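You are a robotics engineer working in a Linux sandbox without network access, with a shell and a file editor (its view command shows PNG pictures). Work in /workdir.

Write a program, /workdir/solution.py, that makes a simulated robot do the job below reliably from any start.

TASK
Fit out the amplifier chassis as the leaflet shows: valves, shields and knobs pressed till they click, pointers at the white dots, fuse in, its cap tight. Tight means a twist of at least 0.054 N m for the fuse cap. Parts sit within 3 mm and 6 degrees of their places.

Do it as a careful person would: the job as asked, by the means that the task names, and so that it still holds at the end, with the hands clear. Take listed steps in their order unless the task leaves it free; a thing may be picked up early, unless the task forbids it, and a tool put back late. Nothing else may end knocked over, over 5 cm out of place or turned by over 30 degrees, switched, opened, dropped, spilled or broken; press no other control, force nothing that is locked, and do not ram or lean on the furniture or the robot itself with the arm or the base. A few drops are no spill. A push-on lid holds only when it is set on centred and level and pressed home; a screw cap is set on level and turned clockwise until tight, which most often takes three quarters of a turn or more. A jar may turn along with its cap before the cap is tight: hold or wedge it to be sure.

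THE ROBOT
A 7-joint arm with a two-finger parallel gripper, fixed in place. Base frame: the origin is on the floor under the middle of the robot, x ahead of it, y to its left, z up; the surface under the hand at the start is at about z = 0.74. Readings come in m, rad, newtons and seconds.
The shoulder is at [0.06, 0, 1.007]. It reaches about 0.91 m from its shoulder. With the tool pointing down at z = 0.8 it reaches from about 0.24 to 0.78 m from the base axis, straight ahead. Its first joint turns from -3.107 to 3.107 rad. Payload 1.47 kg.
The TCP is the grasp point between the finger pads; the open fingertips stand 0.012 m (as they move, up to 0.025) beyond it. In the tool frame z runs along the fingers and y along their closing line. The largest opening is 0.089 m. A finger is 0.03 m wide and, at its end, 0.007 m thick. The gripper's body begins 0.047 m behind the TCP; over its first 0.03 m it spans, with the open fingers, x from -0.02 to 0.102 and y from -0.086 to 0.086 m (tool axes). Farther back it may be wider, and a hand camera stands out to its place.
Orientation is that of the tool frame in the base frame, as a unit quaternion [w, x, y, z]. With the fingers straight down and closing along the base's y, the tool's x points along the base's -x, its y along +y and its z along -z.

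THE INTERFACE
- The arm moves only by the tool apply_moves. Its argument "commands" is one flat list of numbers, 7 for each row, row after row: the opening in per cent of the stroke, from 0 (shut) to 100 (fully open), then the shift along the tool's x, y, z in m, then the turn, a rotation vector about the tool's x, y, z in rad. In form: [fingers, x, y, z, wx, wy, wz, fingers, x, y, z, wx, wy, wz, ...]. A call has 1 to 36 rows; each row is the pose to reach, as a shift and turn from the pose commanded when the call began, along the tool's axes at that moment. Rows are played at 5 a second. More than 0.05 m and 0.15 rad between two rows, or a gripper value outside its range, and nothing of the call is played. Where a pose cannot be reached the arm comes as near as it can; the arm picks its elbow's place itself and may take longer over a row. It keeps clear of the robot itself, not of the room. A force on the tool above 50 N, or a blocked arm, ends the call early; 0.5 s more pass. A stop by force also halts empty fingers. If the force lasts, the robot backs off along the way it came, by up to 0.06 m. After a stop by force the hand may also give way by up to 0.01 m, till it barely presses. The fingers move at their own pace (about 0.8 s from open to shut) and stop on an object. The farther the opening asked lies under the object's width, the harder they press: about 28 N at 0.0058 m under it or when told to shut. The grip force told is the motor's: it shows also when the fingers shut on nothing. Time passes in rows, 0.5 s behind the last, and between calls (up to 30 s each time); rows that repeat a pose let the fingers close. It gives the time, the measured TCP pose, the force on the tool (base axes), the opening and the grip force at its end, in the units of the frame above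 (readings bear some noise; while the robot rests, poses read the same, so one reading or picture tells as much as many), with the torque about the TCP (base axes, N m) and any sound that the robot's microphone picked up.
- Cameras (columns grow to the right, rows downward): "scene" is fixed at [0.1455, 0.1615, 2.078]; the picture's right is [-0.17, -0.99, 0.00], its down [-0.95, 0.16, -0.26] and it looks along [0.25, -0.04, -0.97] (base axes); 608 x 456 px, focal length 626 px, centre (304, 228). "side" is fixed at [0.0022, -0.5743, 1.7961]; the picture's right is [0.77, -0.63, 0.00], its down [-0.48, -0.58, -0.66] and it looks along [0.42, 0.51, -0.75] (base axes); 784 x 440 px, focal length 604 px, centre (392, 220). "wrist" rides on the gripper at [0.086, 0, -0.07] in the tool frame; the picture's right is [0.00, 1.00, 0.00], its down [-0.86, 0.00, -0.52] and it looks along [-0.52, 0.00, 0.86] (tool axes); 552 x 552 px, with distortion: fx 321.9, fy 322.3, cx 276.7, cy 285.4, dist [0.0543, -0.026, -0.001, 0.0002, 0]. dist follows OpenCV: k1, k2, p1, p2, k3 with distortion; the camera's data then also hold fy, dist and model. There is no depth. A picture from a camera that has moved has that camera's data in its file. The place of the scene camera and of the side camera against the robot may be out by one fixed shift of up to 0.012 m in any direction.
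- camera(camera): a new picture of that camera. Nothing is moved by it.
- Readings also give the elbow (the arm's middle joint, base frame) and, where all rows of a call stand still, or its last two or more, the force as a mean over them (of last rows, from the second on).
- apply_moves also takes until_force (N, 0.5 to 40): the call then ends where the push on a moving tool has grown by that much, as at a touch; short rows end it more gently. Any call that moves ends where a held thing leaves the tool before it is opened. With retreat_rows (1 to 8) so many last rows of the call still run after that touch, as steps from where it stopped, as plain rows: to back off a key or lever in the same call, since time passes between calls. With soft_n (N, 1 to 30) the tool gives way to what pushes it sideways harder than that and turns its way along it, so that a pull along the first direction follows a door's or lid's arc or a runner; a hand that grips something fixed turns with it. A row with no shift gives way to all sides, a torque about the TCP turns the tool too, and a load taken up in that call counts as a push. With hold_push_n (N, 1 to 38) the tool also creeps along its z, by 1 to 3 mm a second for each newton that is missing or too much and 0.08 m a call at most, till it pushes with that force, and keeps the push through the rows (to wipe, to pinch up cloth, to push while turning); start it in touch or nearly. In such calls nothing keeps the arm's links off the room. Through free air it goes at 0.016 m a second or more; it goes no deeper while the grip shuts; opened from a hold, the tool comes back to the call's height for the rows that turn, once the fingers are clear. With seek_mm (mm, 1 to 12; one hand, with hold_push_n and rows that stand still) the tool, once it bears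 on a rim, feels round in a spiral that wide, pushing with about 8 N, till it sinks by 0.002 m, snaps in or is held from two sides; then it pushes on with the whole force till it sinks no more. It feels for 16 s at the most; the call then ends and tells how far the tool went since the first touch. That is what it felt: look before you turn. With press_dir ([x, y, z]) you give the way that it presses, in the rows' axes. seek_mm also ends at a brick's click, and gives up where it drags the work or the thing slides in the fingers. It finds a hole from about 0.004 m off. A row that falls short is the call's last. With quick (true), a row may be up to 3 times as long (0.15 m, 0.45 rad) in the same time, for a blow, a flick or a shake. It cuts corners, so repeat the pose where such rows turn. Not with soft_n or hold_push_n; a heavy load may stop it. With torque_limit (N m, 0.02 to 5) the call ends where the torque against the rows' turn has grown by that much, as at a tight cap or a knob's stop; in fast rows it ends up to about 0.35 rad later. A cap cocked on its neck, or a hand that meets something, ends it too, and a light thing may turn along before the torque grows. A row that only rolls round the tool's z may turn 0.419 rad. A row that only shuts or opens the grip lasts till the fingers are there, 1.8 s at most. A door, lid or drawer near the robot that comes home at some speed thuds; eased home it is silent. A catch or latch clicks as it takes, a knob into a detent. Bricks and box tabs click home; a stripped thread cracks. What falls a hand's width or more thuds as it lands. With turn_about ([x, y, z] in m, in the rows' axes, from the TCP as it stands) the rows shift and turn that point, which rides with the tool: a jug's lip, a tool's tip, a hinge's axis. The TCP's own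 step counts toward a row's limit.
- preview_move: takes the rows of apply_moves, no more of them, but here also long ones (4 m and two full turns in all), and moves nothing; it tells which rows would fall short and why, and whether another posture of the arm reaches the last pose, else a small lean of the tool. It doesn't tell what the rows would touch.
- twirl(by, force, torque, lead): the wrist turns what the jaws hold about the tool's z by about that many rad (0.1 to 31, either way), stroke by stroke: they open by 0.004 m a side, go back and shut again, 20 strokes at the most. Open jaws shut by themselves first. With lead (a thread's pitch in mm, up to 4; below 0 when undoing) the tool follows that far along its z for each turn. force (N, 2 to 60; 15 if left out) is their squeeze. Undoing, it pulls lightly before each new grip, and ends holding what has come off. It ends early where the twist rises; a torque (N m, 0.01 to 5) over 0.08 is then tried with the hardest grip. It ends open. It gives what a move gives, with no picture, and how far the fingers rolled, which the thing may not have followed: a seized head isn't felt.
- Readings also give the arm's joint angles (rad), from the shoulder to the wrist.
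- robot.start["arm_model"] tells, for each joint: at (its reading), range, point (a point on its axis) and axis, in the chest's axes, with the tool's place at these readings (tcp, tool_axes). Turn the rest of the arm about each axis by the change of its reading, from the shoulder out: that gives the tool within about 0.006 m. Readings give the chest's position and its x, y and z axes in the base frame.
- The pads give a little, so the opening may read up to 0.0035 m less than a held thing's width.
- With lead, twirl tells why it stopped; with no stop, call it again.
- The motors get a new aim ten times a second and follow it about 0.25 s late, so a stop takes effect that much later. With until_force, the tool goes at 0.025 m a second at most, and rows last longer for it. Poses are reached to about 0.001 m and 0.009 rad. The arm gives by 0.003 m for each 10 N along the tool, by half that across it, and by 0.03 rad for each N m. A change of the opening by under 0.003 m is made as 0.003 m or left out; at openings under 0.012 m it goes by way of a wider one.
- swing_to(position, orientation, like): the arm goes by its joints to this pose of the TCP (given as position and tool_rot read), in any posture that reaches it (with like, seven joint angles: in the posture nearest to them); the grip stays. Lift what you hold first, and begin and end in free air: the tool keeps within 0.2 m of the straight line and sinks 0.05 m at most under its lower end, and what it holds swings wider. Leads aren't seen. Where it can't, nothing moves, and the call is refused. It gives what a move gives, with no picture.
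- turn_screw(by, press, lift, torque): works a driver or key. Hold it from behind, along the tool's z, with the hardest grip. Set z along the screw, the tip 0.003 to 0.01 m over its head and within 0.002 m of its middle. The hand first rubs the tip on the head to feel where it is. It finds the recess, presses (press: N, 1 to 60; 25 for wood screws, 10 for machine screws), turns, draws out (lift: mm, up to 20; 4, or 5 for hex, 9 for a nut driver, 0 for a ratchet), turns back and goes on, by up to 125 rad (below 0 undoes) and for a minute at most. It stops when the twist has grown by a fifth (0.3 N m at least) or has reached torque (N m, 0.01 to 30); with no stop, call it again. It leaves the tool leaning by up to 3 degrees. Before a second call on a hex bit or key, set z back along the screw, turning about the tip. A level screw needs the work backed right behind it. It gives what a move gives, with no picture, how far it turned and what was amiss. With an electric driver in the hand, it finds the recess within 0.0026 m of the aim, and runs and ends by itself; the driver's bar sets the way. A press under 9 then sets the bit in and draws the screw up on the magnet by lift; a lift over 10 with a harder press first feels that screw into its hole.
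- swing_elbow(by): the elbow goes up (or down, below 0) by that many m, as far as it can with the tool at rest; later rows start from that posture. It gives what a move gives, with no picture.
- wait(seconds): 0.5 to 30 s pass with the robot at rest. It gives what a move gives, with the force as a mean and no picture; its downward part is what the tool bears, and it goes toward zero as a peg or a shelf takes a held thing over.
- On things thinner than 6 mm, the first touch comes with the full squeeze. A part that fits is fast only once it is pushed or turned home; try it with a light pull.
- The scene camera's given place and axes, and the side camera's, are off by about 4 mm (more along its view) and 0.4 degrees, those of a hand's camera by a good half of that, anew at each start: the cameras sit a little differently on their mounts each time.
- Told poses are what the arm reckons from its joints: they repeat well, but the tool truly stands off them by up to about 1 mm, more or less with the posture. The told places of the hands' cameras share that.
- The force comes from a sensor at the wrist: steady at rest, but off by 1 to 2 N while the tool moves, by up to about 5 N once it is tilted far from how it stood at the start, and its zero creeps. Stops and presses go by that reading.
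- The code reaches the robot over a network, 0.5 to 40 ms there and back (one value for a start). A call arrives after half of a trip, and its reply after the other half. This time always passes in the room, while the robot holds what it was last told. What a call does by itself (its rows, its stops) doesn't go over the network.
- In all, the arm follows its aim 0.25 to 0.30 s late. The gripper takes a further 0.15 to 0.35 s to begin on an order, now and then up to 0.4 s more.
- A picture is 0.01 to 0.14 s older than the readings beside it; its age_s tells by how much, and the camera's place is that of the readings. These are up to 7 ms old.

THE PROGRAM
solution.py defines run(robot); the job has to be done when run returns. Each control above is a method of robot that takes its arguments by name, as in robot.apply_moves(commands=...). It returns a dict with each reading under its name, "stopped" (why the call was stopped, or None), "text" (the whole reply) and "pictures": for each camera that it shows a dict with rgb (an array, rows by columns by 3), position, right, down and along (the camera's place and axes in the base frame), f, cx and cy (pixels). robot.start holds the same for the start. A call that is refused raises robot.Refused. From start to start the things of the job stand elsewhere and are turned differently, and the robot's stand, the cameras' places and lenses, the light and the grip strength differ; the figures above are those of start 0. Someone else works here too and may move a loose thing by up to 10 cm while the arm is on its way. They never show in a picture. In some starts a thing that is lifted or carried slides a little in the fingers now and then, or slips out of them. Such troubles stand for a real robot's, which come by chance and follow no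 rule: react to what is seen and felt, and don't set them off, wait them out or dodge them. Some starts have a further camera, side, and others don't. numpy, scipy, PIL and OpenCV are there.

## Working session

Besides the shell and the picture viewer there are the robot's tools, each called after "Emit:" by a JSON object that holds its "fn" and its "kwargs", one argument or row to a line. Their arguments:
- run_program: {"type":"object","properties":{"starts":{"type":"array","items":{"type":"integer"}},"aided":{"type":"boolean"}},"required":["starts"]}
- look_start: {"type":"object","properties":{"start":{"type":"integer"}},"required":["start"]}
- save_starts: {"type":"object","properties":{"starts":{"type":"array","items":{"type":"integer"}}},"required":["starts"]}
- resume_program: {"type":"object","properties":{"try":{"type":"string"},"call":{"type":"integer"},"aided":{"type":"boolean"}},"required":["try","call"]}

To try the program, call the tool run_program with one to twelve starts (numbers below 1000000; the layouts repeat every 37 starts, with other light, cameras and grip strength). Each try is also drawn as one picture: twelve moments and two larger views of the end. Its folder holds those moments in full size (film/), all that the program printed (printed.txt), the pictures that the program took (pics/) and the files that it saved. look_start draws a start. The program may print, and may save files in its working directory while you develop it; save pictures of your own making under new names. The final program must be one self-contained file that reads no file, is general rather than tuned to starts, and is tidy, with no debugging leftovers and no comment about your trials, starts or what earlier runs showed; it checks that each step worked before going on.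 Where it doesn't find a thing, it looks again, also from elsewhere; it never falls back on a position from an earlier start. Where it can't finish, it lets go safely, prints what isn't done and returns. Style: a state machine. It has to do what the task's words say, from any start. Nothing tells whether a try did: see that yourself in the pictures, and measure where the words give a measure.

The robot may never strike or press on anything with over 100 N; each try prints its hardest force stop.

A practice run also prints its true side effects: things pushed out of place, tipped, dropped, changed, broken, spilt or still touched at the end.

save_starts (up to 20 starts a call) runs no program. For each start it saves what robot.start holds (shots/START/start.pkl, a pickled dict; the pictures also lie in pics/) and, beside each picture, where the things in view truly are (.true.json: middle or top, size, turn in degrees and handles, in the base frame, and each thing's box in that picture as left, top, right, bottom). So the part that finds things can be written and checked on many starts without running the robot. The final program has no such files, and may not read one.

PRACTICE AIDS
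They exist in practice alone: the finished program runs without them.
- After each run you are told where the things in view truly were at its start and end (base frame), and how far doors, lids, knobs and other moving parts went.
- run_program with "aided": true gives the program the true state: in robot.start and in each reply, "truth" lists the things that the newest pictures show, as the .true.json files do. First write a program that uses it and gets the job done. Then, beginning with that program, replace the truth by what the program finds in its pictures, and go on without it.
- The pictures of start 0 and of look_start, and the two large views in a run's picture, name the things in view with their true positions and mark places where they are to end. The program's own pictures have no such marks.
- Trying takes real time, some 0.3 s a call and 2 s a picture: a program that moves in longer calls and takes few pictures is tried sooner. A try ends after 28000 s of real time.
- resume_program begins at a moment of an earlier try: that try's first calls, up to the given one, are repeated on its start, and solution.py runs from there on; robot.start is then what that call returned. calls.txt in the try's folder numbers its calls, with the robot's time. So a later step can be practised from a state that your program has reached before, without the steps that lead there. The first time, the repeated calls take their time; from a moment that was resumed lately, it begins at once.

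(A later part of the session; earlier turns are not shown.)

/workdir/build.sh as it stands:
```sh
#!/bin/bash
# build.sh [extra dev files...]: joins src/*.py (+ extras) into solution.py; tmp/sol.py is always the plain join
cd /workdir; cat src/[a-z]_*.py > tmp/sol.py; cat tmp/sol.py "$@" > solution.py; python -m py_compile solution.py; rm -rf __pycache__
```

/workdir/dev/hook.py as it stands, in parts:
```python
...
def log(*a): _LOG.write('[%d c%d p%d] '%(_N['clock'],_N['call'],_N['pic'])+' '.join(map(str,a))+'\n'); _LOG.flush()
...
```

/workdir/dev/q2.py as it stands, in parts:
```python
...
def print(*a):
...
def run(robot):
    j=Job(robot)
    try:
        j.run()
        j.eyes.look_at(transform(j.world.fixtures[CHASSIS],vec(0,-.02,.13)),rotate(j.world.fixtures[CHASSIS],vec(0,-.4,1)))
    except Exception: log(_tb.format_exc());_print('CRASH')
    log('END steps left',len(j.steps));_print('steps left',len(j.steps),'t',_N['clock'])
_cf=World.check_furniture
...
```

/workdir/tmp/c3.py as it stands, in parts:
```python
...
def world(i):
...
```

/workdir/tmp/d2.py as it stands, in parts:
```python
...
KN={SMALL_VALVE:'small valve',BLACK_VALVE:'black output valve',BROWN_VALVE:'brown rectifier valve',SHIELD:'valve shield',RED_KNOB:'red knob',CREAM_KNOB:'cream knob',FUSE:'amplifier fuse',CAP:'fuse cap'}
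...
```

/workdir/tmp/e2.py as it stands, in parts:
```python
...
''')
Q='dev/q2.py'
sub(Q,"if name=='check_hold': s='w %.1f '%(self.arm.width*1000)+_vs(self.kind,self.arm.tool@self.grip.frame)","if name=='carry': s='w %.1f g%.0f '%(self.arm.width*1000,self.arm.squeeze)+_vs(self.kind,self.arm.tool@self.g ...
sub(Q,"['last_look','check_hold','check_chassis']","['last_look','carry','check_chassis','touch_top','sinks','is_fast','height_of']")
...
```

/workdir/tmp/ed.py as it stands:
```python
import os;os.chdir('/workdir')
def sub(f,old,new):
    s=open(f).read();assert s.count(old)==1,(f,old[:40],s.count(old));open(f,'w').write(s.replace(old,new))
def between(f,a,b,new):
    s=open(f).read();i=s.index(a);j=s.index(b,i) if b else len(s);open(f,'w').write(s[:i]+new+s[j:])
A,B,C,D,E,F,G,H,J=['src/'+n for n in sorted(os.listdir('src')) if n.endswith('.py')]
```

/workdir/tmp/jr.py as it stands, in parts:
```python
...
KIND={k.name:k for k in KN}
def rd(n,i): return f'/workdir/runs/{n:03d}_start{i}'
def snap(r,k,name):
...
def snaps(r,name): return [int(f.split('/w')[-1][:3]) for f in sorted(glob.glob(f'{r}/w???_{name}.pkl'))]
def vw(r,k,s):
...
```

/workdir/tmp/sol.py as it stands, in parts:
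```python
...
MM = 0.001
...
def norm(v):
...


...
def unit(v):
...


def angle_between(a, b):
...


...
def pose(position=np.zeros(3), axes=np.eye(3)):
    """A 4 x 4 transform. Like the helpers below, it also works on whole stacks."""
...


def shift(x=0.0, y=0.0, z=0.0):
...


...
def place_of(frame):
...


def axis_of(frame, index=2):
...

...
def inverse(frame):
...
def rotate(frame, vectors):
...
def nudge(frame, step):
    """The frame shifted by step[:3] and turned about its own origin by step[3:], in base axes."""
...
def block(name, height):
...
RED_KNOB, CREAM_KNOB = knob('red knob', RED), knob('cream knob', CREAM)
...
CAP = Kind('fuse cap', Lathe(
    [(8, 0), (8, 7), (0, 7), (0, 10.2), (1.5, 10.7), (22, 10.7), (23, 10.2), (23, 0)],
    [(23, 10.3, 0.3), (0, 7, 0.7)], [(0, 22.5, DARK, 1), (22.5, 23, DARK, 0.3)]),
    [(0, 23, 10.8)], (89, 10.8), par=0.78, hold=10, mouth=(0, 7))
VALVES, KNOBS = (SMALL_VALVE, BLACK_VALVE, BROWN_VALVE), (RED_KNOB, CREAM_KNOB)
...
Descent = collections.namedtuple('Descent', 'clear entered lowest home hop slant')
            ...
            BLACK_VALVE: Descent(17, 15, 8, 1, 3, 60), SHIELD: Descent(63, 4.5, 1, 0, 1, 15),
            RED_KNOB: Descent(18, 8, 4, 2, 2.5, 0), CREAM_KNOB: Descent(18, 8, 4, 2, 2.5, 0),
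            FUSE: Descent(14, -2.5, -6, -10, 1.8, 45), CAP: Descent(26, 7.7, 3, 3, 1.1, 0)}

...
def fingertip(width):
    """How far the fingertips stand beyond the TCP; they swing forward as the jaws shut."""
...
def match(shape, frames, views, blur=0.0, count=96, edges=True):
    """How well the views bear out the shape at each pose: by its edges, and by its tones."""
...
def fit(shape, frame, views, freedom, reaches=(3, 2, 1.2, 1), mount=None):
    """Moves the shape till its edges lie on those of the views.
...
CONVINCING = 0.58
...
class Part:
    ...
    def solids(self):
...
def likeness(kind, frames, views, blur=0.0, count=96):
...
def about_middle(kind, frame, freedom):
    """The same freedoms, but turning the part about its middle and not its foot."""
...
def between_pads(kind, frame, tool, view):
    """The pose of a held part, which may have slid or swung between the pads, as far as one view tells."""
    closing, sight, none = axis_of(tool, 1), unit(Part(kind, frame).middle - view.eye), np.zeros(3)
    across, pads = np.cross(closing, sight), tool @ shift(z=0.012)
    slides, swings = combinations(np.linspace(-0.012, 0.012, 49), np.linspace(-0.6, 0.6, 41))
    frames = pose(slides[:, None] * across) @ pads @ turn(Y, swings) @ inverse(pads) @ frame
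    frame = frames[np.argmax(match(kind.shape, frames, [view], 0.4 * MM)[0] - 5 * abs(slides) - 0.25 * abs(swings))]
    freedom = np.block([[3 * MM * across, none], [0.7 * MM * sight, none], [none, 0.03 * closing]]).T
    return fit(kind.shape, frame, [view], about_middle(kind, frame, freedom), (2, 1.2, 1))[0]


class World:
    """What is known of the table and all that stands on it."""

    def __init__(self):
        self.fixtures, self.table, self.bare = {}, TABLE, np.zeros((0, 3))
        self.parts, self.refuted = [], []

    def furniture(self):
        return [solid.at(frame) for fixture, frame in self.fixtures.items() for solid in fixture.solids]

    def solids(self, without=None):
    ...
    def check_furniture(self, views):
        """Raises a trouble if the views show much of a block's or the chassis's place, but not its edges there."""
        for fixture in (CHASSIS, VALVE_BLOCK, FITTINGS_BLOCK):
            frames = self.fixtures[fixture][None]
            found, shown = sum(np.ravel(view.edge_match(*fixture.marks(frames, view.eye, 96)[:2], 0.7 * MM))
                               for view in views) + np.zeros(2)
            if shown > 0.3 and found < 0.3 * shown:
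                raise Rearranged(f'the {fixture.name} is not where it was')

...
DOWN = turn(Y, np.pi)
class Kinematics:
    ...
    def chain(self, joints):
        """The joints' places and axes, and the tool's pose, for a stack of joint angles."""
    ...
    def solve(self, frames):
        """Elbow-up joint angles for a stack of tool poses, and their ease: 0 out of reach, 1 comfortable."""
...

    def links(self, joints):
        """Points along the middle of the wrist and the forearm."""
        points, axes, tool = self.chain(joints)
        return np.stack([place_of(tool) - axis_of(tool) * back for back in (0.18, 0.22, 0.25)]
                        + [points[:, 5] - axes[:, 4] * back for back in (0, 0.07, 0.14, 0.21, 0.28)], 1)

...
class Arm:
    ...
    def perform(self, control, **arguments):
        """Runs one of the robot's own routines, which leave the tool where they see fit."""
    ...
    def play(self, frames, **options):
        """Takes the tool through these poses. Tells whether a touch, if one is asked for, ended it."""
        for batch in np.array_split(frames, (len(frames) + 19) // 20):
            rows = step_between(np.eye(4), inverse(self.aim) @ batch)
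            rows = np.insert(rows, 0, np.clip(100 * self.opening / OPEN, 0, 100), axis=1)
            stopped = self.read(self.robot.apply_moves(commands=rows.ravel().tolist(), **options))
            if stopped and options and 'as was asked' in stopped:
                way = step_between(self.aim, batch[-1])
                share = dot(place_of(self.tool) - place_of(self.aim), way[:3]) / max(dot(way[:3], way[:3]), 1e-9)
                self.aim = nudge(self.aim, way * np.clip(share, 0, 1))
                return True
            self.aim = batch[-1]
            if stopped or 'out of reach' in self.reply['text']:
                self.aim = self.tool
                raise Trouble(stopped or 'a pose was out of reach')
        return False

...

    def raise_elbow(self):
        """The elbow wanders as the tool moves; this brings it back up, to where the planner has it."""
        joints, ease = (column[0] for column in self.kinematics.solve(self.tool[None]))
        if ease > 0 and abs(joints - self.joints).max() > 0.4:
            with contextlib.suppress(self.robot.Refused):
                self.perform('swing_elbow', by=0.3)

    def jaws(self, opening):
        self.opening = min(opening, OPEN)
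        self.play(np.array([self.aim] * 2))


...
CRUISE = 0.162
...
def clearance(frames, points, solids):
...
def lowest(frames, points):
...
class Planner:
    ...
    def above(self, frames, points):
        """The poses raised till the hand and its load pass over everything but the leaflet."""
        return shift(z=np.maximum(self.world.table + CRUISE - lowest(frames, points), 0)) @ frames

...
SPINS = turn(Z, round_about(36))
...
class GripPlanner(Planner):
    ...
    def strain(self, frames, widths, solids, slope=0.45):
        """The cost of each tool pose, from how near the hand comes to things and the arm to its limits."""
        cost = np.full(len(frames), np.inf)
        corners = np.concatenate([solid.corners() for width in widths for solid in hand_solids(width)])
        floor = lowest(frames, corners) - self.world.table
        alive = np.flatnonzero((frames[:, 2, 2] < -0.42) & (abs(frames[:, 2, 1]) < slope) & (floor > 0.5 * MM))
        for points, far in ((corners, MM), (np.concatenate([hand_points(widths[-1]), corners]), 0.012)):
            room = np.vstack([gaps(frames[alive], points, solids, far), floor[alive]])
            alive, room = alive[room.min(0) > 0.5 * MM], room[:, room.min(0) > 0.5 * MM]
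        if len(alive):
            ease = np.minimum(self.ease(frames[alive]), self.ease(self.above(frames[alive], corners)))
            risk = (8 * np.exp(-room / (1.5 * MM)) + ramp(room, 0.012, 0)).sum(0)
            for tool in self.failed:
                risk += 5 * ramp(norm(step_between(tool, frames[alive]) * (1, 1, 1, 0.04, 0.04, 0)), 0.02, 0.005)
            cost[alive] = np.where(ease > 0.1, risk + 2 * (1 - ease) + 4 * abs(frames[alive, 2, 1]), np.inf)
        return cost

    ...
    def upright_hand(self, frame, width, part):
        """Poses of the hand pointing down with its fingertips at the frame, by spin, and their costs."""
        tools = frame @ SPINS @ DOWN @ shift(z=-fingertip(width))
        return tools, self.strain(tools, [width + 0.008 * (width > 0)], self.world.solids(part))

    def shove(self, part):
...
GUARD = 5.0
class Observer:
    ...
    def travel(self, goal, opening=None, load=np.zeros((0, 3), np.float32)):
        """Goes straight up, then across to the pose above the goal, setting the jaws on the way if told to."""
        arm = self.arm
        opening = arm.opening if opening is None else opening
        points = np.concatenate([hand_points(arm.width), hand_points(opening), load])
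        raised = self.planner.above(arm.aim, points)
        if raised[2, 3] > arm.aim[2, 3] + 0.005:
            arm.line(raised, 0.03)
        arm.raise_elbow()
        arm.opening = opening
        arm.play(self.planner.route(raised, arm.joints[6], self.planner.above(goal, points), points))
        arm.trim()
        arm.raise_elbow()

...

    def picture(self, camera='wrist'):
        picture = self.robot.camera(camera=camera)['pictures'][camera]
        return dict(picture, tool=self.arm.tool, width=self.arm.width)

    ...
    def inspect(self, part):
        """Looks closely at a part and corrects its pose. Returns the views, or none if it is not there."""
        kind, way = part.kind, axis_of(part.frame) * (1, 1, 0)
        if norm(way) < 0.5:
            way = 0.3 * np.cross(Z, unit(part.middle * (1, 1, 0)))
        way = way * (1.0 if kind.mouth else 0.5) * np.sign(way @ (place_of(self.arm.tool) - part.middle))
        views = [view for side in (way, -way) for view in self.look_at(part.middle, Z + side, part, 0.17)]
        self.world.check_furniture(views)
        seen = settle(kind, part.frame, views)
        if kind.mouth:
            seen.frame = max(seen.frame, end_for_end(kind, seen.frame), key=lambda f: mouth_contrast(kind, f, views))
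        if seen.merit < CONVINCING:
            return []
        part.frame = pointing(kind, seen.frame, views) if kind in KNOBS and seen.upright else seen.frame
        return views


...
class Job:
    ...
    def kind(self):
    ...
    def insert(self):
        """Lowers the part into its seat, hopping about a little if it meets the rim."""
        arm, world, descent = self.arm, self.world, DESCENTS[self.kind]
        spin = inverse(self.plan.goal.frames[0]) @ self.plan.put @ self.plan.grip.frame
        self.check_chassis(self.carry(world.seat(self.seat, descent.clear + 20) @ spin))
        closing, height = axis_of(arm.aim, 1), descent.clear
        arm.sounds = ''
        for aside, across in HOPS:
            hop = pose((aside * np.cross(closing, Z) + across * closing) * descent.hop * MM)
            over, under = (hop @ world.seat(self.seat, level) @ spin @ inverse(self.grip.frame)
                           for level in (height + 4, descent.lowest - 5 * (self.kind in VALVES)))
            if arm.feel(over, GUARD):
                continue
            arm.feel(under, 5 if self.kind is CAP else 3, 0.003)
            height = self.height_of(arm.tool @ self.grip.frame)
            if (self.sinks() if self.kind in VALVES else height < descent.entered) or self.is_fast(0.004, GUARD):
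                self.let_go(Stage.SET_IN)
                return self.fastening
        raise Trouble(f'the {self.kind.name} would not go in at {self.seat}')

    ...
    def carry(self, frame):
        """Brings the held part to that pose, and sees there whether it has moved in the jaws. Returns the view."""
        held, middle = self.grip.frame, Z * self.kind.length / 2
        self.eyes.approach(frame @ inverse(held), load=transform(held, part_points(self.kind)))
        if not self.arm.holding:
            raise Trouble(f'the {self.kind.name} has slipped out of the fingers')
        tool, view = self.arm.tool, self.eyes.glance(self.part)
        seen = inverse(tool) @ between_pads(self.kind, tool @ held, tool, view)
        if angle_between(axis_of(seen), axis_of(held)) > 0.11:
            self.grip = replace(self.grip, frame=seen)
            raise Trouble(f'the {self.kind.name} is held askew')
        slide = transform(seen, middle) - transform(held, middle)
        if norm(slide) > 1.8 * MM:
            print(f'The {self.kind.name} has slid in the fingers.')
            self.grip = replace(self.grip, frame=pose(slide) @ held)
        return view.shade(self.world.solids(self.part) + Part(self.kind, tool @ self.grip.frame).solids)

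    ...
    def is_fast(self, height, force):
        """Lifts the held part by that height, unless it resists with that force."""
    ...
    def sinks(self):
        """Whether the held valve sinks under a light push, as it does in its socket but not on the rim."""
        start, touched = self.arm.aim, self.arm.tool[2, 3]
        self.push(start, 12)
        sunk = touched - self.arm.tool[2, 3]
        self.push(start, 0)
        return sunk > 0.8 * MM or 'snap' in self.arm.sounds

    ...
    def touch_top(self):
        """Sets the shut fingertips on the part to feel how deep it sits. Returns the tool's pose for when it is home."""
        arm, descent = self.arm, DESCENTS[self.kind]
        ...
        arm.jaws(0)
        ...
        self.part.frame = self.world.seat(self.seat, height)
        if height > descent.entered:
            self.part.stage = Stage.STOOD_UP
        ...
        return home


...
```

View /workdir/tmp/a.png

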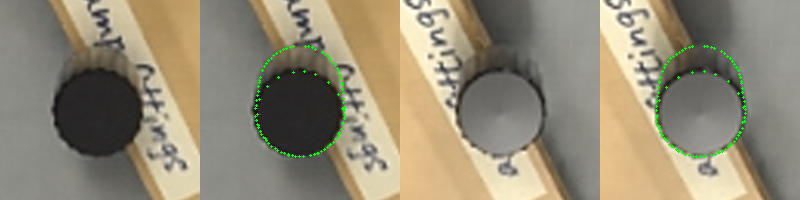

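```bash
cd /workdir/tmp && python - <<'EOF'
from ed import *
between(E,'    def raise_elbow(','    def jaws(','')
sub(H,"        arm.raise_elbow()\n        arm.opening","        self.raise_elbow(points)\n        arm.opening")
sub(H,"        arm.raise_elbow()\n","        self.raise_elbow(points)\n")
sub(H,"    def picture(",'''    def raise_elbow(self, points):
        """The elbow wanders as the tool moves; this brings it back to where the planner has it, if the robot can."""
        arm = self.arm
        joints, ease = (column[0] for column in arm.kinematics.solve(arm.tool[None]))
        if ease > 0 and abs(joints - arm.joints).max() > 0.4:
            swept = arm.kinematics.chain(np.linspace(arm.joints, joints, 5))[2]
            if clearance(swept, points, self.world.solids()).min() > 0.012:
                with contextlib.suppress(self.robot.Refused):
                    arm.perform('swing_to', position=arm.reply['position'], orientation=arm.reply['tool_rot'],
                                like=joints.tolist())

    def picture(''')
sub(E,"    def links(",'''    def within_reach(self, frames):
        """The tool poses, leaned outward about the TCP where the arm would otherwise fall short of them."""
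        wrist = place_of(frames) - 0.25 * axis_of(frames) - self.shoulder
        excess = norm(wrist[..., :2]) - 0.076 - np.sqrt(np.maximum(0.639 ** 2 - wrist[..., 2] ** 2, 0))
        lean = unit(np.cross(wrist, Z)) * np.clip(excess / 0.25, 0, 0.2)[..., None]
        return nudge(frames, np.concatenate([0 * lean, lean], -1))

    def links(''')
sub(E,"np.array_split(frames, (len","np.array_split(self.kinematics.within_reach(frames), (len")
sub(F,"        return shift(z=np.maximum(self.world.table + CRUISE - lowest(frames, points), 0)) @ frames","        rise = np.maximum(self.world.table + CRUISE - lowest(frames, points), 0)\n        return self.kinematics.within_reach(shift(z=rise) @ frames)")
sub(G,"            ease = np.minimum(self.ease(frames[alive]), self.ease(self.above(frames[alive], corners)))\n","""            ease = np.min([self.ease(frames[alive]), self.ease(self.above(frames[alive], corners)),
                           self.kinematics.solve(shift(z=0.07) @ frames[alive])[1] + 0.2], 0)
""")
sub(G,"        tools = frame @ SPINS @ DOWN @ shift(z=-fingertip(width))\n","""        tools = frame @ SPINS @ DOWN @ shift(z=-fingertip(width))
        tools = pose(place_of(frame), self.kinematics.within_reach(tools)[:, :3, :3]) @ shift(z=-fingertip(width))
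""")
sub(B,"RED_KNOB: Descent(18, 8, 4, 2, 2.5, 0), CREAM_KNOB: Descent(18, 8, 4, 2, 2.5, 0)","RED_KNOB: Descent(18, 9, 4, 2, 1.8, 15), CREAM_KNOB: Descent(18, 9, 4, 2, 1.8, 15)")
sub(B,"FUSE: Descent(14, -2.5, -6, -10, 1.8, 45), CAP: Descent(26, 7.7, 3, 3, 1.1, 0)","FUSE: Descent(14, 3.5, -4, -10, 1.5, 45), CAP: Descent(26, 7.7, 3, 3, 1.1, 15)")
sub(J,"""            if (self.sinks() if self.kind in VALVES else height < descent.entered) or self.is_fast(0.004, GUARD):
""","""            low_enough = height < descent.entered and self.kind not in VALVES
            if low_enough or self.sinks() or self.is_fast(0.004, GUARD):
""")
sub(J,"Whether the held valve sinks under a light push, as it does in its socket but","Whether the held part sinks under a light push, as it does in its seat but")
sub(J,"if height > descent.entered:","if height > descent.entered + 1.5:")
sub(D,"shown > 0.3 and found < 0.3 * shown","shown > 0.33 and found < 0.25 * shown")
sub(H,"way = 0.3 * np.cross","way = 0.5 * np.cross")
sub(H,"        if seen.merit < CONVINCING:\n","        if max([seen.merit] + [0.8 * likeness(kind, seen.frame[None], [view])[0] for view in views]) < CONVINCING:\n")
sub('dev/q2.py',"log('END steps left',len(j.steps))","import resource;log('END steps left',len(j.steps),'MB',resource.getrusage(0).ru_maxrss//1000)")
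EOF
cd ..; grep -h -B3 -A1 "askew\|has slid" runs/014_start*/log.txt | grep "carry\|askew" | sed 's/yaw [^ ]*//' | cut -c1-140; grep -B6 -A4 "small valve is not where it was;" runs/014_start13/log.txt | grep -v furn | cut -c1-150;  grep -B3 -A12 "not where it was seen" runs/014_start25/log.txt | grep "inspect\|settle" | cut -c1-150; grep -h "heard: thud" -A0 runs/014_start*/moves.txt | sed 's/ tq.*q\[[^]]*\]//' | cut -c1-90
```

```text
[270 c150 p38] carry w 57.6 g27 true-est [-0.8 -1.   1.6] tilt 90/90  plan  [-1.1 -1.  -0.6] tilt 9 (0s)
[1332 c792 p106] carry w 19.2 g29 true-est [-1.5  0.2 -0.4] tilt 1/0  plan  [0.4 0.2 0.7] tilt 1/0  (0s)
[1548 c896 p133] carry w 18.9 g22 true-est [-1.7 -0.3  0.6] tilt 1/0  plan  [-0.1 -0.3  1.9] tilt 1 (0s)
[1791 c1048 p147] carry w 6.1 g27 true-est [ 3.4 -0.5  2.4] tilt 0/0  plan  [ 0.3 -0.5 -0.6] tilt 0 (0s)
[511 c296 p57] carry w 62.4 g28 true-est [ 1.9  0.8 -1.4] tilt 90/90  plan  [ 0.1  0.8 -0.2] tilt 9 (0s)
[721 c418 p70] PRINT insert: the black valve is held askew
[943 c558 p80] carry w 18.9 g21 true-est [ 0.1  0.1 -1.3] tilt 4/0  plan  [0.5 0.1 1.9] tilt 4/0  (0s)
[1224 c738 p90] carry w 18.9 g22 true-est [ 1.   0.8 -1.6] tilt 4/0  plan  [1.2 0.8 1.3] tilt 4/0  (0s)
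[309 c176 p41]   is_fast False
[309 c176 p41] pick  (0s)
[323 c181 p42] carry w 57.5 g19 true-est [0.1 0.6 1.6] tilt 90/90 yaw -1.0/-0.8 plan  [-0.1  0.6  2.1] tilt 9 (0s)
[329 c185 p42] set_down true-est [-0.7 -0.7 11.9] tilt 90/90 yaw -1.0/88.7 (0s)
[336 c190 p44]   settle n2 0.02 moved [-1.45 -1.5   0.  ]
[336 c190 p44] PRINT The small valve is not where it was; looking for it.
[336 c190 p44] inspect true-est [-21.7   0.3  -1.1] tilt 90/90 yaw 178.0/88.7 (1s)
[354 c199 p48] search  (2s)
[354 c199 p48] choose ======== small valve V3 (0s)
[240 c139 p36]   settle n2 1.28 moved [-0.63 -0.07  0.  ]
[240 c139 p36] inspect true-est [-0.  -0.2 -0.1] tilt 90/90 yaw -71.0/-161.7 -> SET_IN lean 45 slant 45 w 21 cost 6.5 (3s)
[251 c143 p37]   settle n1 0.12 moved [7.67 1.14 0.  ]
[259 c149 p39]   settle n2 0.01 moved [5.77 1.4  0.  ]
[259 c149 p39] inspect true-est [59.  17.8  0.9] tilt 90/90 yaw -73.0/-161.7 (1s)
[291 c167 p45]   settle n2 1.22 moved [-0.17  0.29  0.  ]
[291 c167 p45] inspect true-est [-0.3 -0.6  0.9] tilt 90/90 yaw -73.0/-163.0 -> SET_IN lean 45 slant 45 w 21 cost 5.0 (3s)
[305 c173 p46]   settle n1 1.27 moved [-0.5  -0.45  0.  ]
c634 t1043.5 p[621.4 315.7 934.6] f[ 0.7  0.3 -1. ] ['heard: thud', 'stops so far: 2, the 
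--
c811 t1372.8 p[525.3 409.3 935.5] f[ 0.6  0.5 -0.2] ['heard: thud', 'stops so far: 2, the 
--
c118 t202.2 p[185.  434.4 931.6] f[0.5 0.2 0.4] ['heard: thud', 'stops so far: 1, the hard
```

```bash
cd /workdir; ./build.sh dev/hook.py dev/q2.py; cd tmp; cat > h4.py <<'EOF'
from jr import *
for r in sum([sorted(glob.glob('/workdir/runs/'+a)) for a in sys.argv[1:]],[]):
    for nm in ('check_hold','carry'):
      for k in snaps(r,nm):
        s=snap(r,k,nm)
        if not s['grip']: continue
        G=s['grip'][0]
        if nm=='carry':
            kp=max(j for j in snaps(r,'pick') if j<=k)
            if kp==k: continue
            G=snap(r,kp,'pick')['grip'][0]
        v=vw(r,k,s);kind=s['part'].kind;f=v.tool@G
        g=between_pads(kind,f,v.tool,v);d=norm(Part(kind,g).middle-Part(kind,f).middle)*1000;a=np.degrees(angle_between(axis_of(g),axis_of(f)))
        T=[t for t in v.truth if t['name']==KN[kind]];t=min(T,key=lambda t:norm(Part(kind,f).middle-t['centre'])) if T else None
        e=t and rotate(inverse(v.tool),t['centre']-Part(kind,f).middle)*1000
        if d>1.7 or a>5.5 or (t and 2.2<norm(e)<20):
            print(r[-11:].replace('start',''),k,kind.name[:2]+kind.name[-1],'w%.0f d%.1f a%.0f'%(v.width*1000,d,a),t and (e.round(1),t['tilt'])[0],t and t['tilt'],match(kind.shape,np.array([f,g]),[v],.4*MM)[0])
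EOF
export OMP_NUM_THREADS=1; (python h4.py '012_*' '013_*' 014_start9 014_start13 >o1.txt & python h4.py '014_start2*' > o2.txt; wait); cat o1.txt o2.txt
```

```text
/012_2 41 sme w21 d0.8 a3 [ 0.6  0.2 -2.2] 0 [0.48 0.56]
/012_2 50 shd w28 d3.6 a3 [-2.2 -0.2 -4.7] 0 [0.28 0.59]
/012_2 78 reb w20 d1.9 a3 [ 0.3 -0.3 -0.1] 0 [0.51 0.59]
/012_2 97 fup w21 d1.9 a1 [-0.3  0.4 -0.5] 89 [0.61 0.68]
012_24 44 sme w21 d4.8 a3 [-0.2  1.1  5.9] 2 [0.37 0.49]
012_24 45 sme w21 d4.6 a3 [-0.1  0.   6.5] 2 [0.31 0.48]
012_24 49 sme w22 d4.5 a2 [ 0.1  0.4 -8.9] 1 [0.3  0.43]
012_24 50 sme w22 d4.9 a2 [ 0.2  0.6 -9.1] 1 [0.27 0.46]
/013_0 32 sme w22 d2.6 a15 [ 2.  -0.2  0. ] 13 [0.42 0.58]
/013_0 49 sme w22 d0.7 a7 [-1.   0.3 -1.3] 8 [0.31 0.49]
/013_6 38 sme w21 d4.2 a22 [ 3.1 -0.3  2.3] 25 [0.29 0.48]
/013_6 62 sme w21 d0.3 a0 [-1.8 -0.4 -4. ] 18 [0.31 0.31]
/014_9 42 shd w28 d0.6 a0 [-2.3  0.6 -0.8] 0 [0.32 0.33]
/014_9 70 ble w28 d3.3 a11 [-0.  -0.6  2.8] 4 [0.29 0.41]
/014_9 71 ble w28 d3.5 a13 [-0.4 -0.9  2.4] 99 [0.24 0.41]
/014_9 80 reb w19 d3.3 a6 [0.5 0.1 1.9] 4 [0.09 0.59]
/014_9 84 reb w19 d1.5 a1 [-0.2 -0.9  2.3] 0 [0.23 0.42]
/014_9 85 reb w19 d1.7 a4 [-0.6 -0.9  1. ] 1 [0.29 0.47]
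/014_9 89 reb w19 d1.8 a3 [0.3 0.9 0.1] 0 [0.32 0.53]
/014_9 90 reb w19 d2.9 a5 [1.2 0.8 1.3] 4 [0.18 0.61]
/014_9 120 crb w20 d0.5 a6 [ 0.5  0.4 -1. ] 0 [0.36 0.39]
014_13 95 crb w25 d0.6 a1 [-1.   0.6  2.4] 100 [0.46 0.47]
014_13 103 crb w20 d0.6 a1 [ 1.4 -0.3  1.8] 0 [0.5  0.59]
014_20 50 shd w28 d1.3 a7 [ 1.  -0.2  0.2] 89 [0.41 0.49]
014_21 38 sme w58 d2.0 a0 [-0.6 -1.  -0.4] 90 [0.28 0.55]
014_21 106 crb w19 d1.9 a6 [0.2 0.2 0.4] 1 [0.37 0.66]
014_21 133 crb w19 d2.0 a6 [ 0.  -0.3  1.7] 1 [0.38 0.71]
014_21 147 fue w6 d4.4 a1 [-0.2 -0.5 -0.1] 0 [0.31 0.37]
014_24 57 shd w62 d2.1 a0 [-0.1  0.8 -0.6] 90 [0.3  0.47]
014_24 92 crb w20 d1.8 a2 [ 1.   0.3 -0.1] 0 [0.45 0.52]
014_25 67 ble w28 d0.5 a6 [-0.1 -0.2  0.5] 0 [0.33 0.43]
014_26 79 crb w20 d1.8 a1 [-0.4 -0.2  0.2] 0 [0.38 0.48]
```

```bash
cd /workdir/tmp && python - <<'EOF'
from ed import *
between(D,"    frame = frames[np.argmax(match(kind.shape, frames, [view], 0.4","\n\nclass World",'''    seen = frames[np.argmax(match(kind.shape, frames, [view], 0.4 * MM)[0] - 5 * abs(slides) - 0.25 * abs(swings))]
    freedom = np.block([[3 * MM * across, none], [0.7 * MM * sight, none], [none, 0.03 * closing]]).T
    seen = fit(kind.shape, seen, [view], about_middle(kind, seen, freedom), (2, 1.2, 1))[0]
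    before, after = match(kind.shape, np.array([frame, seen]), [view], 0.4 * MM)[0]
    return seen if after > before + 0.1 else frame
''')
sub(J,"axis_of(held)) > 0.11:","axis_of(held)) > 0.15:")
sub(J,"norm(slide) > 1.8 * MM","norm(slide) > 2.4 * MM")
EOF
cd ..; ./build.sh dev/hook.py dev/q2.py; rm -rf runs/014_start*/pics runs/013*/pics runs/012*/pics; df -h /workdir | tail -1
```

```text
/dev/vda        252G  3.2G   78G   4% /
```

Emit:
{"fn": "run_program", "kwargs": {
  "starts": [1,14,35,31,16,19,27],
  "aided": true
}}

```text
start 1: the program ran to its end; ended at 625 s after 339 calls; force stops 0; side effects: none; picture: runs/015_start1/film.png
truly, at the start (base frame, m): amplifier chassis middle [0.353, 0.417, 0.796], turned -46.0 degrees; amplifier fuse middle [0.465, 0.192, 0.761], turned -41.0 degrees; small valve middle [0.267, 0.596, 0.75], turned -61.0 degrees; small valve middle [0.112, 0.616, 0.784], turned -41.0 degrees; small valve middle [0.189, 0.525, 0.751], turned 49.0 degrees; valve shield middle [0.549, 0.287, 0.787], turned -41.0 degrees; valve shield middle [0.601, 0.241, 0.787], turned -41.0 degrees; black output valve middle [0.154, 0.665, 0.795], turned -41.0 degrees; black output valve middle [0.07, 0.566, 0.795], turned -41.0 degrees; brown rectifier valve middle [0.165, 0.57, 0.792], turned -41.0 degrees; red knob middle [0.558, 0.192, 0.766], turned 9.0 degrees; cream knob middle [0.483, 0.286, 0.751], turned 38.0 degrees; fuse cap middle [0.497, 0.093, 0.751], turned 70.0 degrees; fittings block middle [0.532, 0.216, 0.748], turned -41.0 degrees
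truly, at the end (base frame, m): amplifier chassis middle [0.353, 0.417, 0.796], turned -46.0 degrees; small valve middle [0.267, 0.596, 0.75], turned -61.0 degrees; small valve middle [0.264, 0.501, 0.825], turned -87.0 degrees; small valve middle [0.306, 0.456, 0.825], turned -40.0 degrees; valve shield middle [0.549, 0.287, 0.787], turned -41.0 degrees; valve shield middle [0.601, 0.241, 0.787], turned -41.0 degrees; black output valve middle [0.154, 0.665, 0.795], turned -41.0 degrees; black output valve middle [0.07, 0.566, 0.795], turned -41.0 degrees; brown rectifier valve middle [0.165, 0.57, 0.792], turned -41.0 degrees; red knob middle [0.558, 0.192, 0.766], turned 9.0 degrees; cream knob middle [0.483, 0.286, 0.751], turned 38.0 degrees; fuse cap middle [0.497, 0.093, 0.751], turned 70.0 degrees; valve block middle [0.139, 0.593, 0.751], turned -41.0 degrees; fittings block middle [0.532, 0.216, 0.748], turned -41.0 degrees; amplifier leaflet middle [0.623, 0.576, 0.873], turned -54.0 degrees
shove: no way to get at the small valve
shove: no way to get at the small valve
shove: no way to get at the small valve
shove: no way to get at the small valve
shove: no way to get at the small valve
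shove: no way to get at the small valve
shove: no way to get at the small valve
shove: no way to get at the small valve
shove: no way to get at the small valve
shove: no way to get at the small valve
shove: no way to get at the small valve
shove: no way to get at the small valve
Not done: the small valve at V3.
Not done: the shield at V1.
Not done: the shield at V2.
Not done: the brown valve at V6.
Not done: the black valve at V4.
Not done: the black valve at V5.
Not done: the red knob at VOLUME.
Not done: the cream knob at TONE.
Not done: the fuse at FUSE.
Not done: the fuse cap at FUSE.
steps left 10 t 624.5

start 14: the program ran to its end; ended at 1715 s after 876 calls; force stops 3, the hardest at 50 N; side effects: none; picture: runs/015_start14/film.png
truly, at the start (base frame, m): amplifier chassis middle [0.429, 0.455, 0.796], turned -135.0 degrees; amplifier fuse middle [0.565, 0.215, 0.761], turned -42.0 degrees; small valve middle [0.381, 0.64, 0.75], turned 48.0 degrees; small valve middle [0.217, 0.653, 0.784], turned -50.0 degrees; small valve middle [0.275, 0.546, 0.751], turned -133.0 degrees; valve shield middle [0.641, 0.488, 0.754], turned 95.0 degrees; valve shield middle [0.701, 0.264, 0.787], turned -42.0 degrees; black output valve middle [0.267, 0.694, 0.795], turned -50.0 degrees; black output valve middle [0.167, 0.611, 0.795], turned -50.0 degrees; brown rectifier valve middle [0.262, 0.599, 0.792], turned -50.0 degrees; red knob middle [0.658, 0.215, 0.766], turned 8.0 degrees; cream knob middle [0.606, 0.261, 0.766], turned -112.0 degrees; fuse cap middle [0.635, 0.075, 0.751], turned -105.0 degrees; fittings block middle [0.632, 0.238, 0.748], turned -42.0 degrees
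truly, at the end (base frame, m): amplifier chassis middle [0.429, 0.455, 0.796], turned -135.0 degrees; small valve middle [0.425, 0.459, 0.826], turned 140.0 degrees; small valve middle [0.512, 0.545, 0.825], turned -95.0 degrees; small valve middle [0.468, 0.502, 0.825], turned 100.0 degrees; valve shield middle [0.468, 0.502, 0.827], turned 45.0 degrees; valve shield middle [0.512, 0.545, 0.827], turned -137.0 degrees; black output valve middle [0.338, 0.368, 0.842], turned 154.0 degrees; black output valve middle [0.383, 0.413, 0.842], turned -128.0 degrees; brown rectifier valve middle [0.471, 0.413, 0.839], turned -135.0 degrees; red knob middle [0.471, 0.587, 0.807], turned -141.0 degrees; cream knob middle [0.428, 0.544, 0.807], turned -134.0 degrees; fuse cap middle [0.294, 0.413, 0.81], turned -127.0 degrees; valve block middle [0.24, 0.626, 0.751], turned -50.0 degrees; amplifier leaflet middle [0.684, 0.648, 0.873], turned -54.0 degrees; fittings block middle [0.632, 0.238, 0.748], turned -42.0 degrees
press: the small valve is not in its seat
The small valve is not where it was; looking for it.
The small valve has slid in the fingers.
The shield is not where it was; looking for it.
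pick: the shield is not where it was seen
The shield is not where it was; looking for it.
The shield has slid in the fingers.
steps left 0 t 1715.1

start 35: the program ran to its end; ended at 1165 s after 614 calls; force stops 3, the hardest at 50 N; side effects: none; picture: runs/015_start35/film.png
truly, at the start (base frame, m): amplifier chassis middle [0.412, 0.461, 0.796], turned 64.0 degrees; amplifier fuse middle [0.575, 0.21, 0.761], turned -38.0 degrees; small valve middle [0.344, 0.74, 0.751], turned -132.0 degrees; small valve middle [0.209, 0.653, 0.784], turned -44.0 degrees; small valve middle [0.215, 0.558, 0.784], turned -44.0 degrees; valve shield middle [0.654, 0.31, 0.787], turned -38.0 degrees; valve shield middle [0.708, 0.266, 0.787], turned -38.0 degrees; black output valve middle [0.254, 0.7, 0.795], turned -44.0 degrees; black output valve middle [0.164, 0.606, 0.795], turned -44.0 degrees; brown rectifier valve middle [0.259, 0.605, 0.792], turned -44.0 degrees; red knob middle [0.668, 0.215, 0.766], turned 12.0 degrees; cream knob middle [0.612, 0.351, 0.751], turned 20.0 degrees; fuse cap middle [0.63, 0.167, 0.767], turned -38.0 degrees
truly, at the end (base frame, m): amplifier chassis middle [0.412, 0.461, 0.796], turned 64.0 degrees; small valve middle [0.418, 0.458, 0.825], turned 88.0 degrees; small valve middle [0.391, 0.404, 0.825], turned 61.0 degrees; small valve middle [0.363, 0.349, 0.825], turned 74.0 degrees; valve shield middle [0.364, 0.349, 0.827], turned 125.0 degrees; valve shield middle [0.391, 0.404, 0.827], turned -125.0 degrees; black output valve middle [0.47, 0.573, 0.842], turned 44.0 degrees; black output valve middle [0.442, 0.517, 0.842], turned 104.0 degrees; brown rectifier valve middle [0.358, 0.488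, 0.839], turned 114.0 degrees; red knob middle [0.416, 0.323, 0.807], turned 62.0 degrees; cream knob middle [0.443, 0.378, 0.807], turned 64.0 degrees; fuse cap middle [0.525, 0.546, 0.81], turned 18.0 degrees; valve block middle [0.234, 0.629, 0.751], turned -44.0 degrees; fittings block middle [0.641, 0.237, 0.748], turned -38.0 degrees; amplifier leaflet middle [0.692, 0.638, 0.873], turned -42.0 degrees
pick: the fuse is not where it was seen
steps left 0 t 1164.5

start 31: the program ran to its end; ended at 623 s after 342 calls; force stops 0; side effects: none; picture: runs/015_start31/film.png
truly, at the start (base frame, m): amplifier chassis middle [0.272, 0.484, 0.796], turned -45.0 degrees; amplifier fuse middle [0.384, 0.257, 0.761], turned -45.0 degrees; small valve middle [0.174, 0.652, 0.751], turned -62.0 degrees; small valve middle [0.044, 0.707, 0.784], turned -48.0 degrees; small valve middle [0.08, 0.578, 0.751], turned -147.0 degrees; valve shield middle [0.409, 0.371, 0.754], turned 136.0 degrees; valve shield middle [0.591, 0.342, 0.754], turned 38.0 degrees; black output valve middle [0.093, 0.751, 0.795], turned -48.0 degrees; black output valve middle [-0.004, 0.664, 0.795], turned -48.0 degrees; brown rectifier valve middle [0.091, 0.655, 0.792], turned -48.0 degrees; red knob middle [0.477, 0.251, 0.766], turned 5.0 degrees; cream knob middle [0.428, 0.301, 0.766], turned -115.0 degrees; fuse cap middle [0.401, 0.19, 0.767], turned -92.0 degrees; fittings block middle [0.452, 0.276, 0.748], turned -45.0 degrees
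truly, at the end (base frame, m): amplifier chassis middle [0.272, 0.484, 0.796], turned -45.0 degrees; amplifier fuse middle [0.384, 0.257, 0.761], turned -45.0 degrees; small valve middle [0.174, 0.652, 0.751], turned -62.0 degrees; small valve middle [0.181, 0.567, 0.825], turned -124.0 degrees; small valve middle [0.225, 0.523, 0.825], turned -81.0 degrees; valve shield middle [0.409, 0.371, 0.754], turned 136.0 degrees; valve shield middle [0.591, 0.342, 0.754], turned 38.0 degrees; black output valve middle [0.093, 0.751, 0.795], turned -48.0 degrees; black output valve middle [-0.004, 0.664, 0.795], turned -48.0 degrees; brown rectifier valve middle [0.091, 0.655, 0.792], turned -48.0 degrees; red knob middle [0.477, 0.251, 0.766], turned 5.0 degrees; cream knob middle [0.428, 0.301, 0.766], turned -115.0 degrees; fuse cap middle [0.401, 0.19, 0.767], turned -92.0 degrees; amplifier leaflet middle [0.473, 0.654, 0.873], turned -30.0 degrees; fittings block middle [0.452, 0.276, 0.748], turned -45.0 degrees; valve block middle [0.068, 0.681, 0.751], turned -48.0 degrees
shove: no way to get at the small valve
shove: no way to get at the small valve
shove: no way to get at the small valve
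shove: no way to get at the small valve
shove: no way to get at the small valve
shove: no way to get at the small valve
shove: no way to get at the small valve
shove: no way to get at the small valve
shove: no way to get at the small valve
shove: no way to get at the small valve
shove: no way to get at the small valve
shove: no way to get at the small valve
Not done: the small valve at V3.
Not done: the shield at V1.
Not done: the shield at V2.
Not done: the brown valve at V6.
Not done: the black valve at V4.
Not done: the black valve at V5.
Not done: the red knob at VOLUME.
Not done: the cream knob at TONE.
Not done: the fuse at FUSE.
Not done: the fuse cap at FUSE.
steps left 10 t 623.4

start 16: the program ran to its end; ended at 1873 s after 987 calls; force stops 0; side effects: none; picture: runs/015_start16/film.png
truly, at the start (base frame, m): amplifier chassis middle [0.455, 0.501, 0.796], turned -46.0 degrees; small valve middle [0.331, 0.673, 0.751], turned -125.0 degrees; small valve middle [0.18, 0.689, 0.784], turned -45.0 degrees; small valve middle [0.239, 0.576, 0.751], turned -133.0 degrees; valve shield middle [0.634, 0.334, 0.787], turned -48.0 degrees; valve shield middle [0.722, 0.311, 0.754], turned -137.0 degrees; black output valve middle [0.226, 0.735, 0.795], turned -45.0 degrees; black output valve middle [0.06, 0.658, 0.756], turned 165.0 degrees; brown rectifier valve middle [0.23, 0.64, 0.792], turned -45.0 degrees; red knob middle [0.632, 0.238, 0.766], turned 2.0 degrees; cream knob middle [0.585, 0.291, 0.766], turned -118.0 degrees; fuse cap middle [0.538, 0.176, 0.751], turned 21.0 degrees; valve block middle [0.205, 0.665, 0.751], turned -45.0 degrees
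truly, at the end (base frame, m): amplifier chassis middle [0.455, 0.501, 0.796], turned -46.0 degrees; small valve middle [0.331, 0.673, 0.751], turned -125.0 degrees; small valve middle [0.367, 0.585, 0.826], turned -95.0 degrees; small valve middle [0.239, 0.576, 0.751], turned -133.0 degrees; valve shield middle [0.634, 0.334, 0.787], turned -48.0 degrees; valve shield middle [0.722, 0.311, 0.754], turned -137.0 degrees; black output valve middle [0.226, 0.735, 0.795], turned -45.0 degrees; black output valve middle [0.06, 0.658, 0.756], turned 165.0 degrees; brown rectifier valve middle [0.23, 0.64, 0.792], turned -45.0 degrees; red knob middle [0.632, 0.238, 0.766], turned 2.0 degrees; cream knob middle [0.585, 0.291, 0.766], turned -118.0 degrees; fuse cap middle [0.538, 0.176, 0.751], turned 21.0 degrees; amplifier leaflet middle [0.616, 0.639, 0.873], turned -45.0 degrees; fittings block middle [0.609, 0.265, 0.748], turned -48.0 degrees; valve block middle [0.205, 0.665, 0.751], turned -45.0 degrees
inspect: the chassis is not where it was
inspect: the chassis is not where it was
press: the small valve did not go home
pick: the small valve is not where it was seen
survey: the valve block is not where it was
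survey: the chassis is not where it was
survey: the chassis is not where it was
survey: the valve block is not where it was
survey: the valve block is not where it was
survey: the valve block is not where it was
survey: the valve block is not where it was
survey: the valve block is not where it was
Not done: the small valve at V1.
Not done: the small valve at V2.
Not done: the small valve at V3.
Not done: the shield at V1.
Not done: the shield at V2.
Not done: the brown valve at V6.
Not done: the black valve at V4.
Not done: the black valve at V5.
Not done: the red knob at VOLUME.
Not done: the cream knob at TONE.
Not done: the fuse at FUSE.
Not done: the fuse cap at FUSE.
steps left 12 t 1872.5

start 19: the program ran to its end; ended at 1198 s after 637 calls; force stops 1, the hardest at 50 N; side effects: none; picture: runs/015_start19/film.png
truly, at the start (base frame, m): amplifier chassis middle [0.361, 0.33, 0.796], turned -119.0 degrees; amplifier fuse middle [0.489, 0.162, 0.761], turned -52.0 degrees; small valve middle [0.278, 0.561, 0.751], turned 48.0 degrees; small valve middle [0.133, 0.59, 0.784], turned -47.0 degrees; small valve middle [0.198, 0.465, 0.751], turned -135.0 degrees; valve shield middle [0.683, 0.353, 0.754], turned 33.0 degrees; valve shield middle [0.632, 0.186, 0.787], turned -52.0 degrees; black output valve middle [0.18, 0.635, 0.795], turned -47.0 degrees; black output valve middle [0.046, 0.452, 0.756], turned -141.0 degrees; brown rectifier valve middle [0.181, 0.539, 0.792], turned -47.0 degrees; red knob middle [0.581, 0.146, 0.766], turned -2.0 degrees; cream knob middle [0.538, 0.201, 0.766], turned -122.0 degrees; fuse cap middle [0.431, 0.092, 0.751], turned -149.0 degrees; valve block middle [0.157, 0.565, 0.751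], turned -47.0 degrees
truly, at the end (base frame, m): amplifier chassis middle [0.361, 0.33, 0.796], turned -119.0 degrees; amplifier fuse middle [0.244, 0.251, 0.801], turned -59.0 degrees; small valve middle [0.356, 0.333, 0.825], turned 164.0 degrees; small valve middle [0.416, 0.439, 0.825], turned -160.0 degrees; small valve middle [0.386, 0.386, 0.825], turned 131.0 degrees; valve shield middle [0.386, 0.386, 0.827], turned -168.0 degrees; valve shield middle [0.416, 0.439, 0.827], turned 179.0 degrees; black output valve middle [0.329, 0.276, 0.842], turned -120.0 degrees; black output valve middle [0.298, 0.22, 0.842], turned 123.0 degrees; brown rectifier valve middle [0.414, 0.3, 0.839], turned -120.0 degrees; red knob middle [0.365, 0.467, 0.807], turned -119.0 degrees; cream knob middle [0.335, 0.414, 0.807], turned -118.0 degrees; fuse cap middle [0.244, 0.251, 0.81], turned -91.0 degrees; fittings block middle [0.56, 0.173, 0.748], turned -52.0 degrees; valve block middle [0.157, 0.565, 0.751], turned -47.0 degrees; amplifier leaflet middle [0.611, 0.598, 0.873], turned -40.0 degrees
steps left 0 t 1198.2

start 27: the program ran to its end; ended at 560 s after 317 calls; force stops 0; side effects: none; picture: runs/015_start27/film.png
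truly, at the start (base frame, m): amplifier chassis middle [0.289, 0.512, 0.796], turned 48.0 degrees; amplifier fuse middle [0.466, 0.259, 0.761], turned -43.0 degrees; small valve middle [0.222, 0.741, 0.751], turned 141.0 degrees; small valve middle [0.124, 0.676, 0.784], turned -42.0 degrees; small valve middle [0.132, 0.58, 0.784], turned -42.0 degrees; valve shield middle [0.553, 0.352, 0.787], turned -43.0 degrees; valve shield middle [0.604, 0.304, 0.787], turned -43.0 degrees; black output valve middle [0.168, 0.724, 0.795], turned -42.0 degrees; black output valve middle [-0.01, 0.652, 0.756], turned 172.0 degrees; brown rectifier valve middle [0.176, 0.629, 0.792], turned -42.0 degrees; red knob middle [0.559, 0.256, 0.766], turned 7.0 degrees; cream knob middle [0.474, 0.368, 0.751], turned 129.0 degrees; fuse cap middle [0.517, 0.211, 0.767], turned -43.0 degrees; fittings block middle [0.534, 0.28, 0.748], turned -43.0 degrees
truly, at the end (base frame, m): amplifier chassis middle [0.289, 0.512, 0.796], turned 48.0 degrees; small valve middle [0.222, 0.741, 0.751], turned 141.0 degrees; small valve middle [0.252, 0.463, 0.825], turned 73.0 degrees; small valve middle [0.211, 0.418, 0.825], turned 97.0 degrees; valve shield middle [0.553, 0.352, 0.787], turned -43.0 degrees; valve shield middle [0.604, 0.304, 0.787], turned -43.0 degrees; black output valve middle [0.168, 0.724, 0.795], turned -42.0 degrees; black output valve middle [-0.01, 0.652, 0.756], turned 172.0 degrees; brown rectifier valve middle [0.176, 0.629, 0.792], turned -42.0 degrees; red knob middle [0.559, 0.256, 0.766], turned 7.0 degrees; cream knob middle [0.474, 0.368, 0.751], turned 129.0 degrees; fuse cap middle [0.517, 0.211, 0.767], turned -43.0 degrees; valve block middle [0.15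, 0.652, 0.751], turned -42.0 degrees; fittings block middle [0.534, 0.28, 0.748], turned -43.0 degrees; amplifier leaflet middle [0.645, 0.601, 0.873], turned -54.0 degrees
shove: no way to get at the small valve
shove: no way to get at the small valve
shove: no way to get at the small valve
shove: no way to get at the small valve
shove: no way to get at the small valve
shove: no way to get at the small valve
shove: no way to get at the small valve
shove: no way to get at the small valve
shove: no way to get at the small valve
shove: no way to get at the small valve
shove: no way to get at the small valve
shove: no way to get at the small valve
Not done: the small valve at V3.
Not done: the shield at V1.
Not done: the shield at V2.
Not done: the brown valve at V6.
Not done: the black valve at V4.
Not done: the black valve at V5.
Not done: the red knob at VOLUME.
Not done: the cream knob at TONE.
Not done: the fuse at FUSE.
Not done: the fuse cap at FUSE.
steps left 10 t 559.8
```

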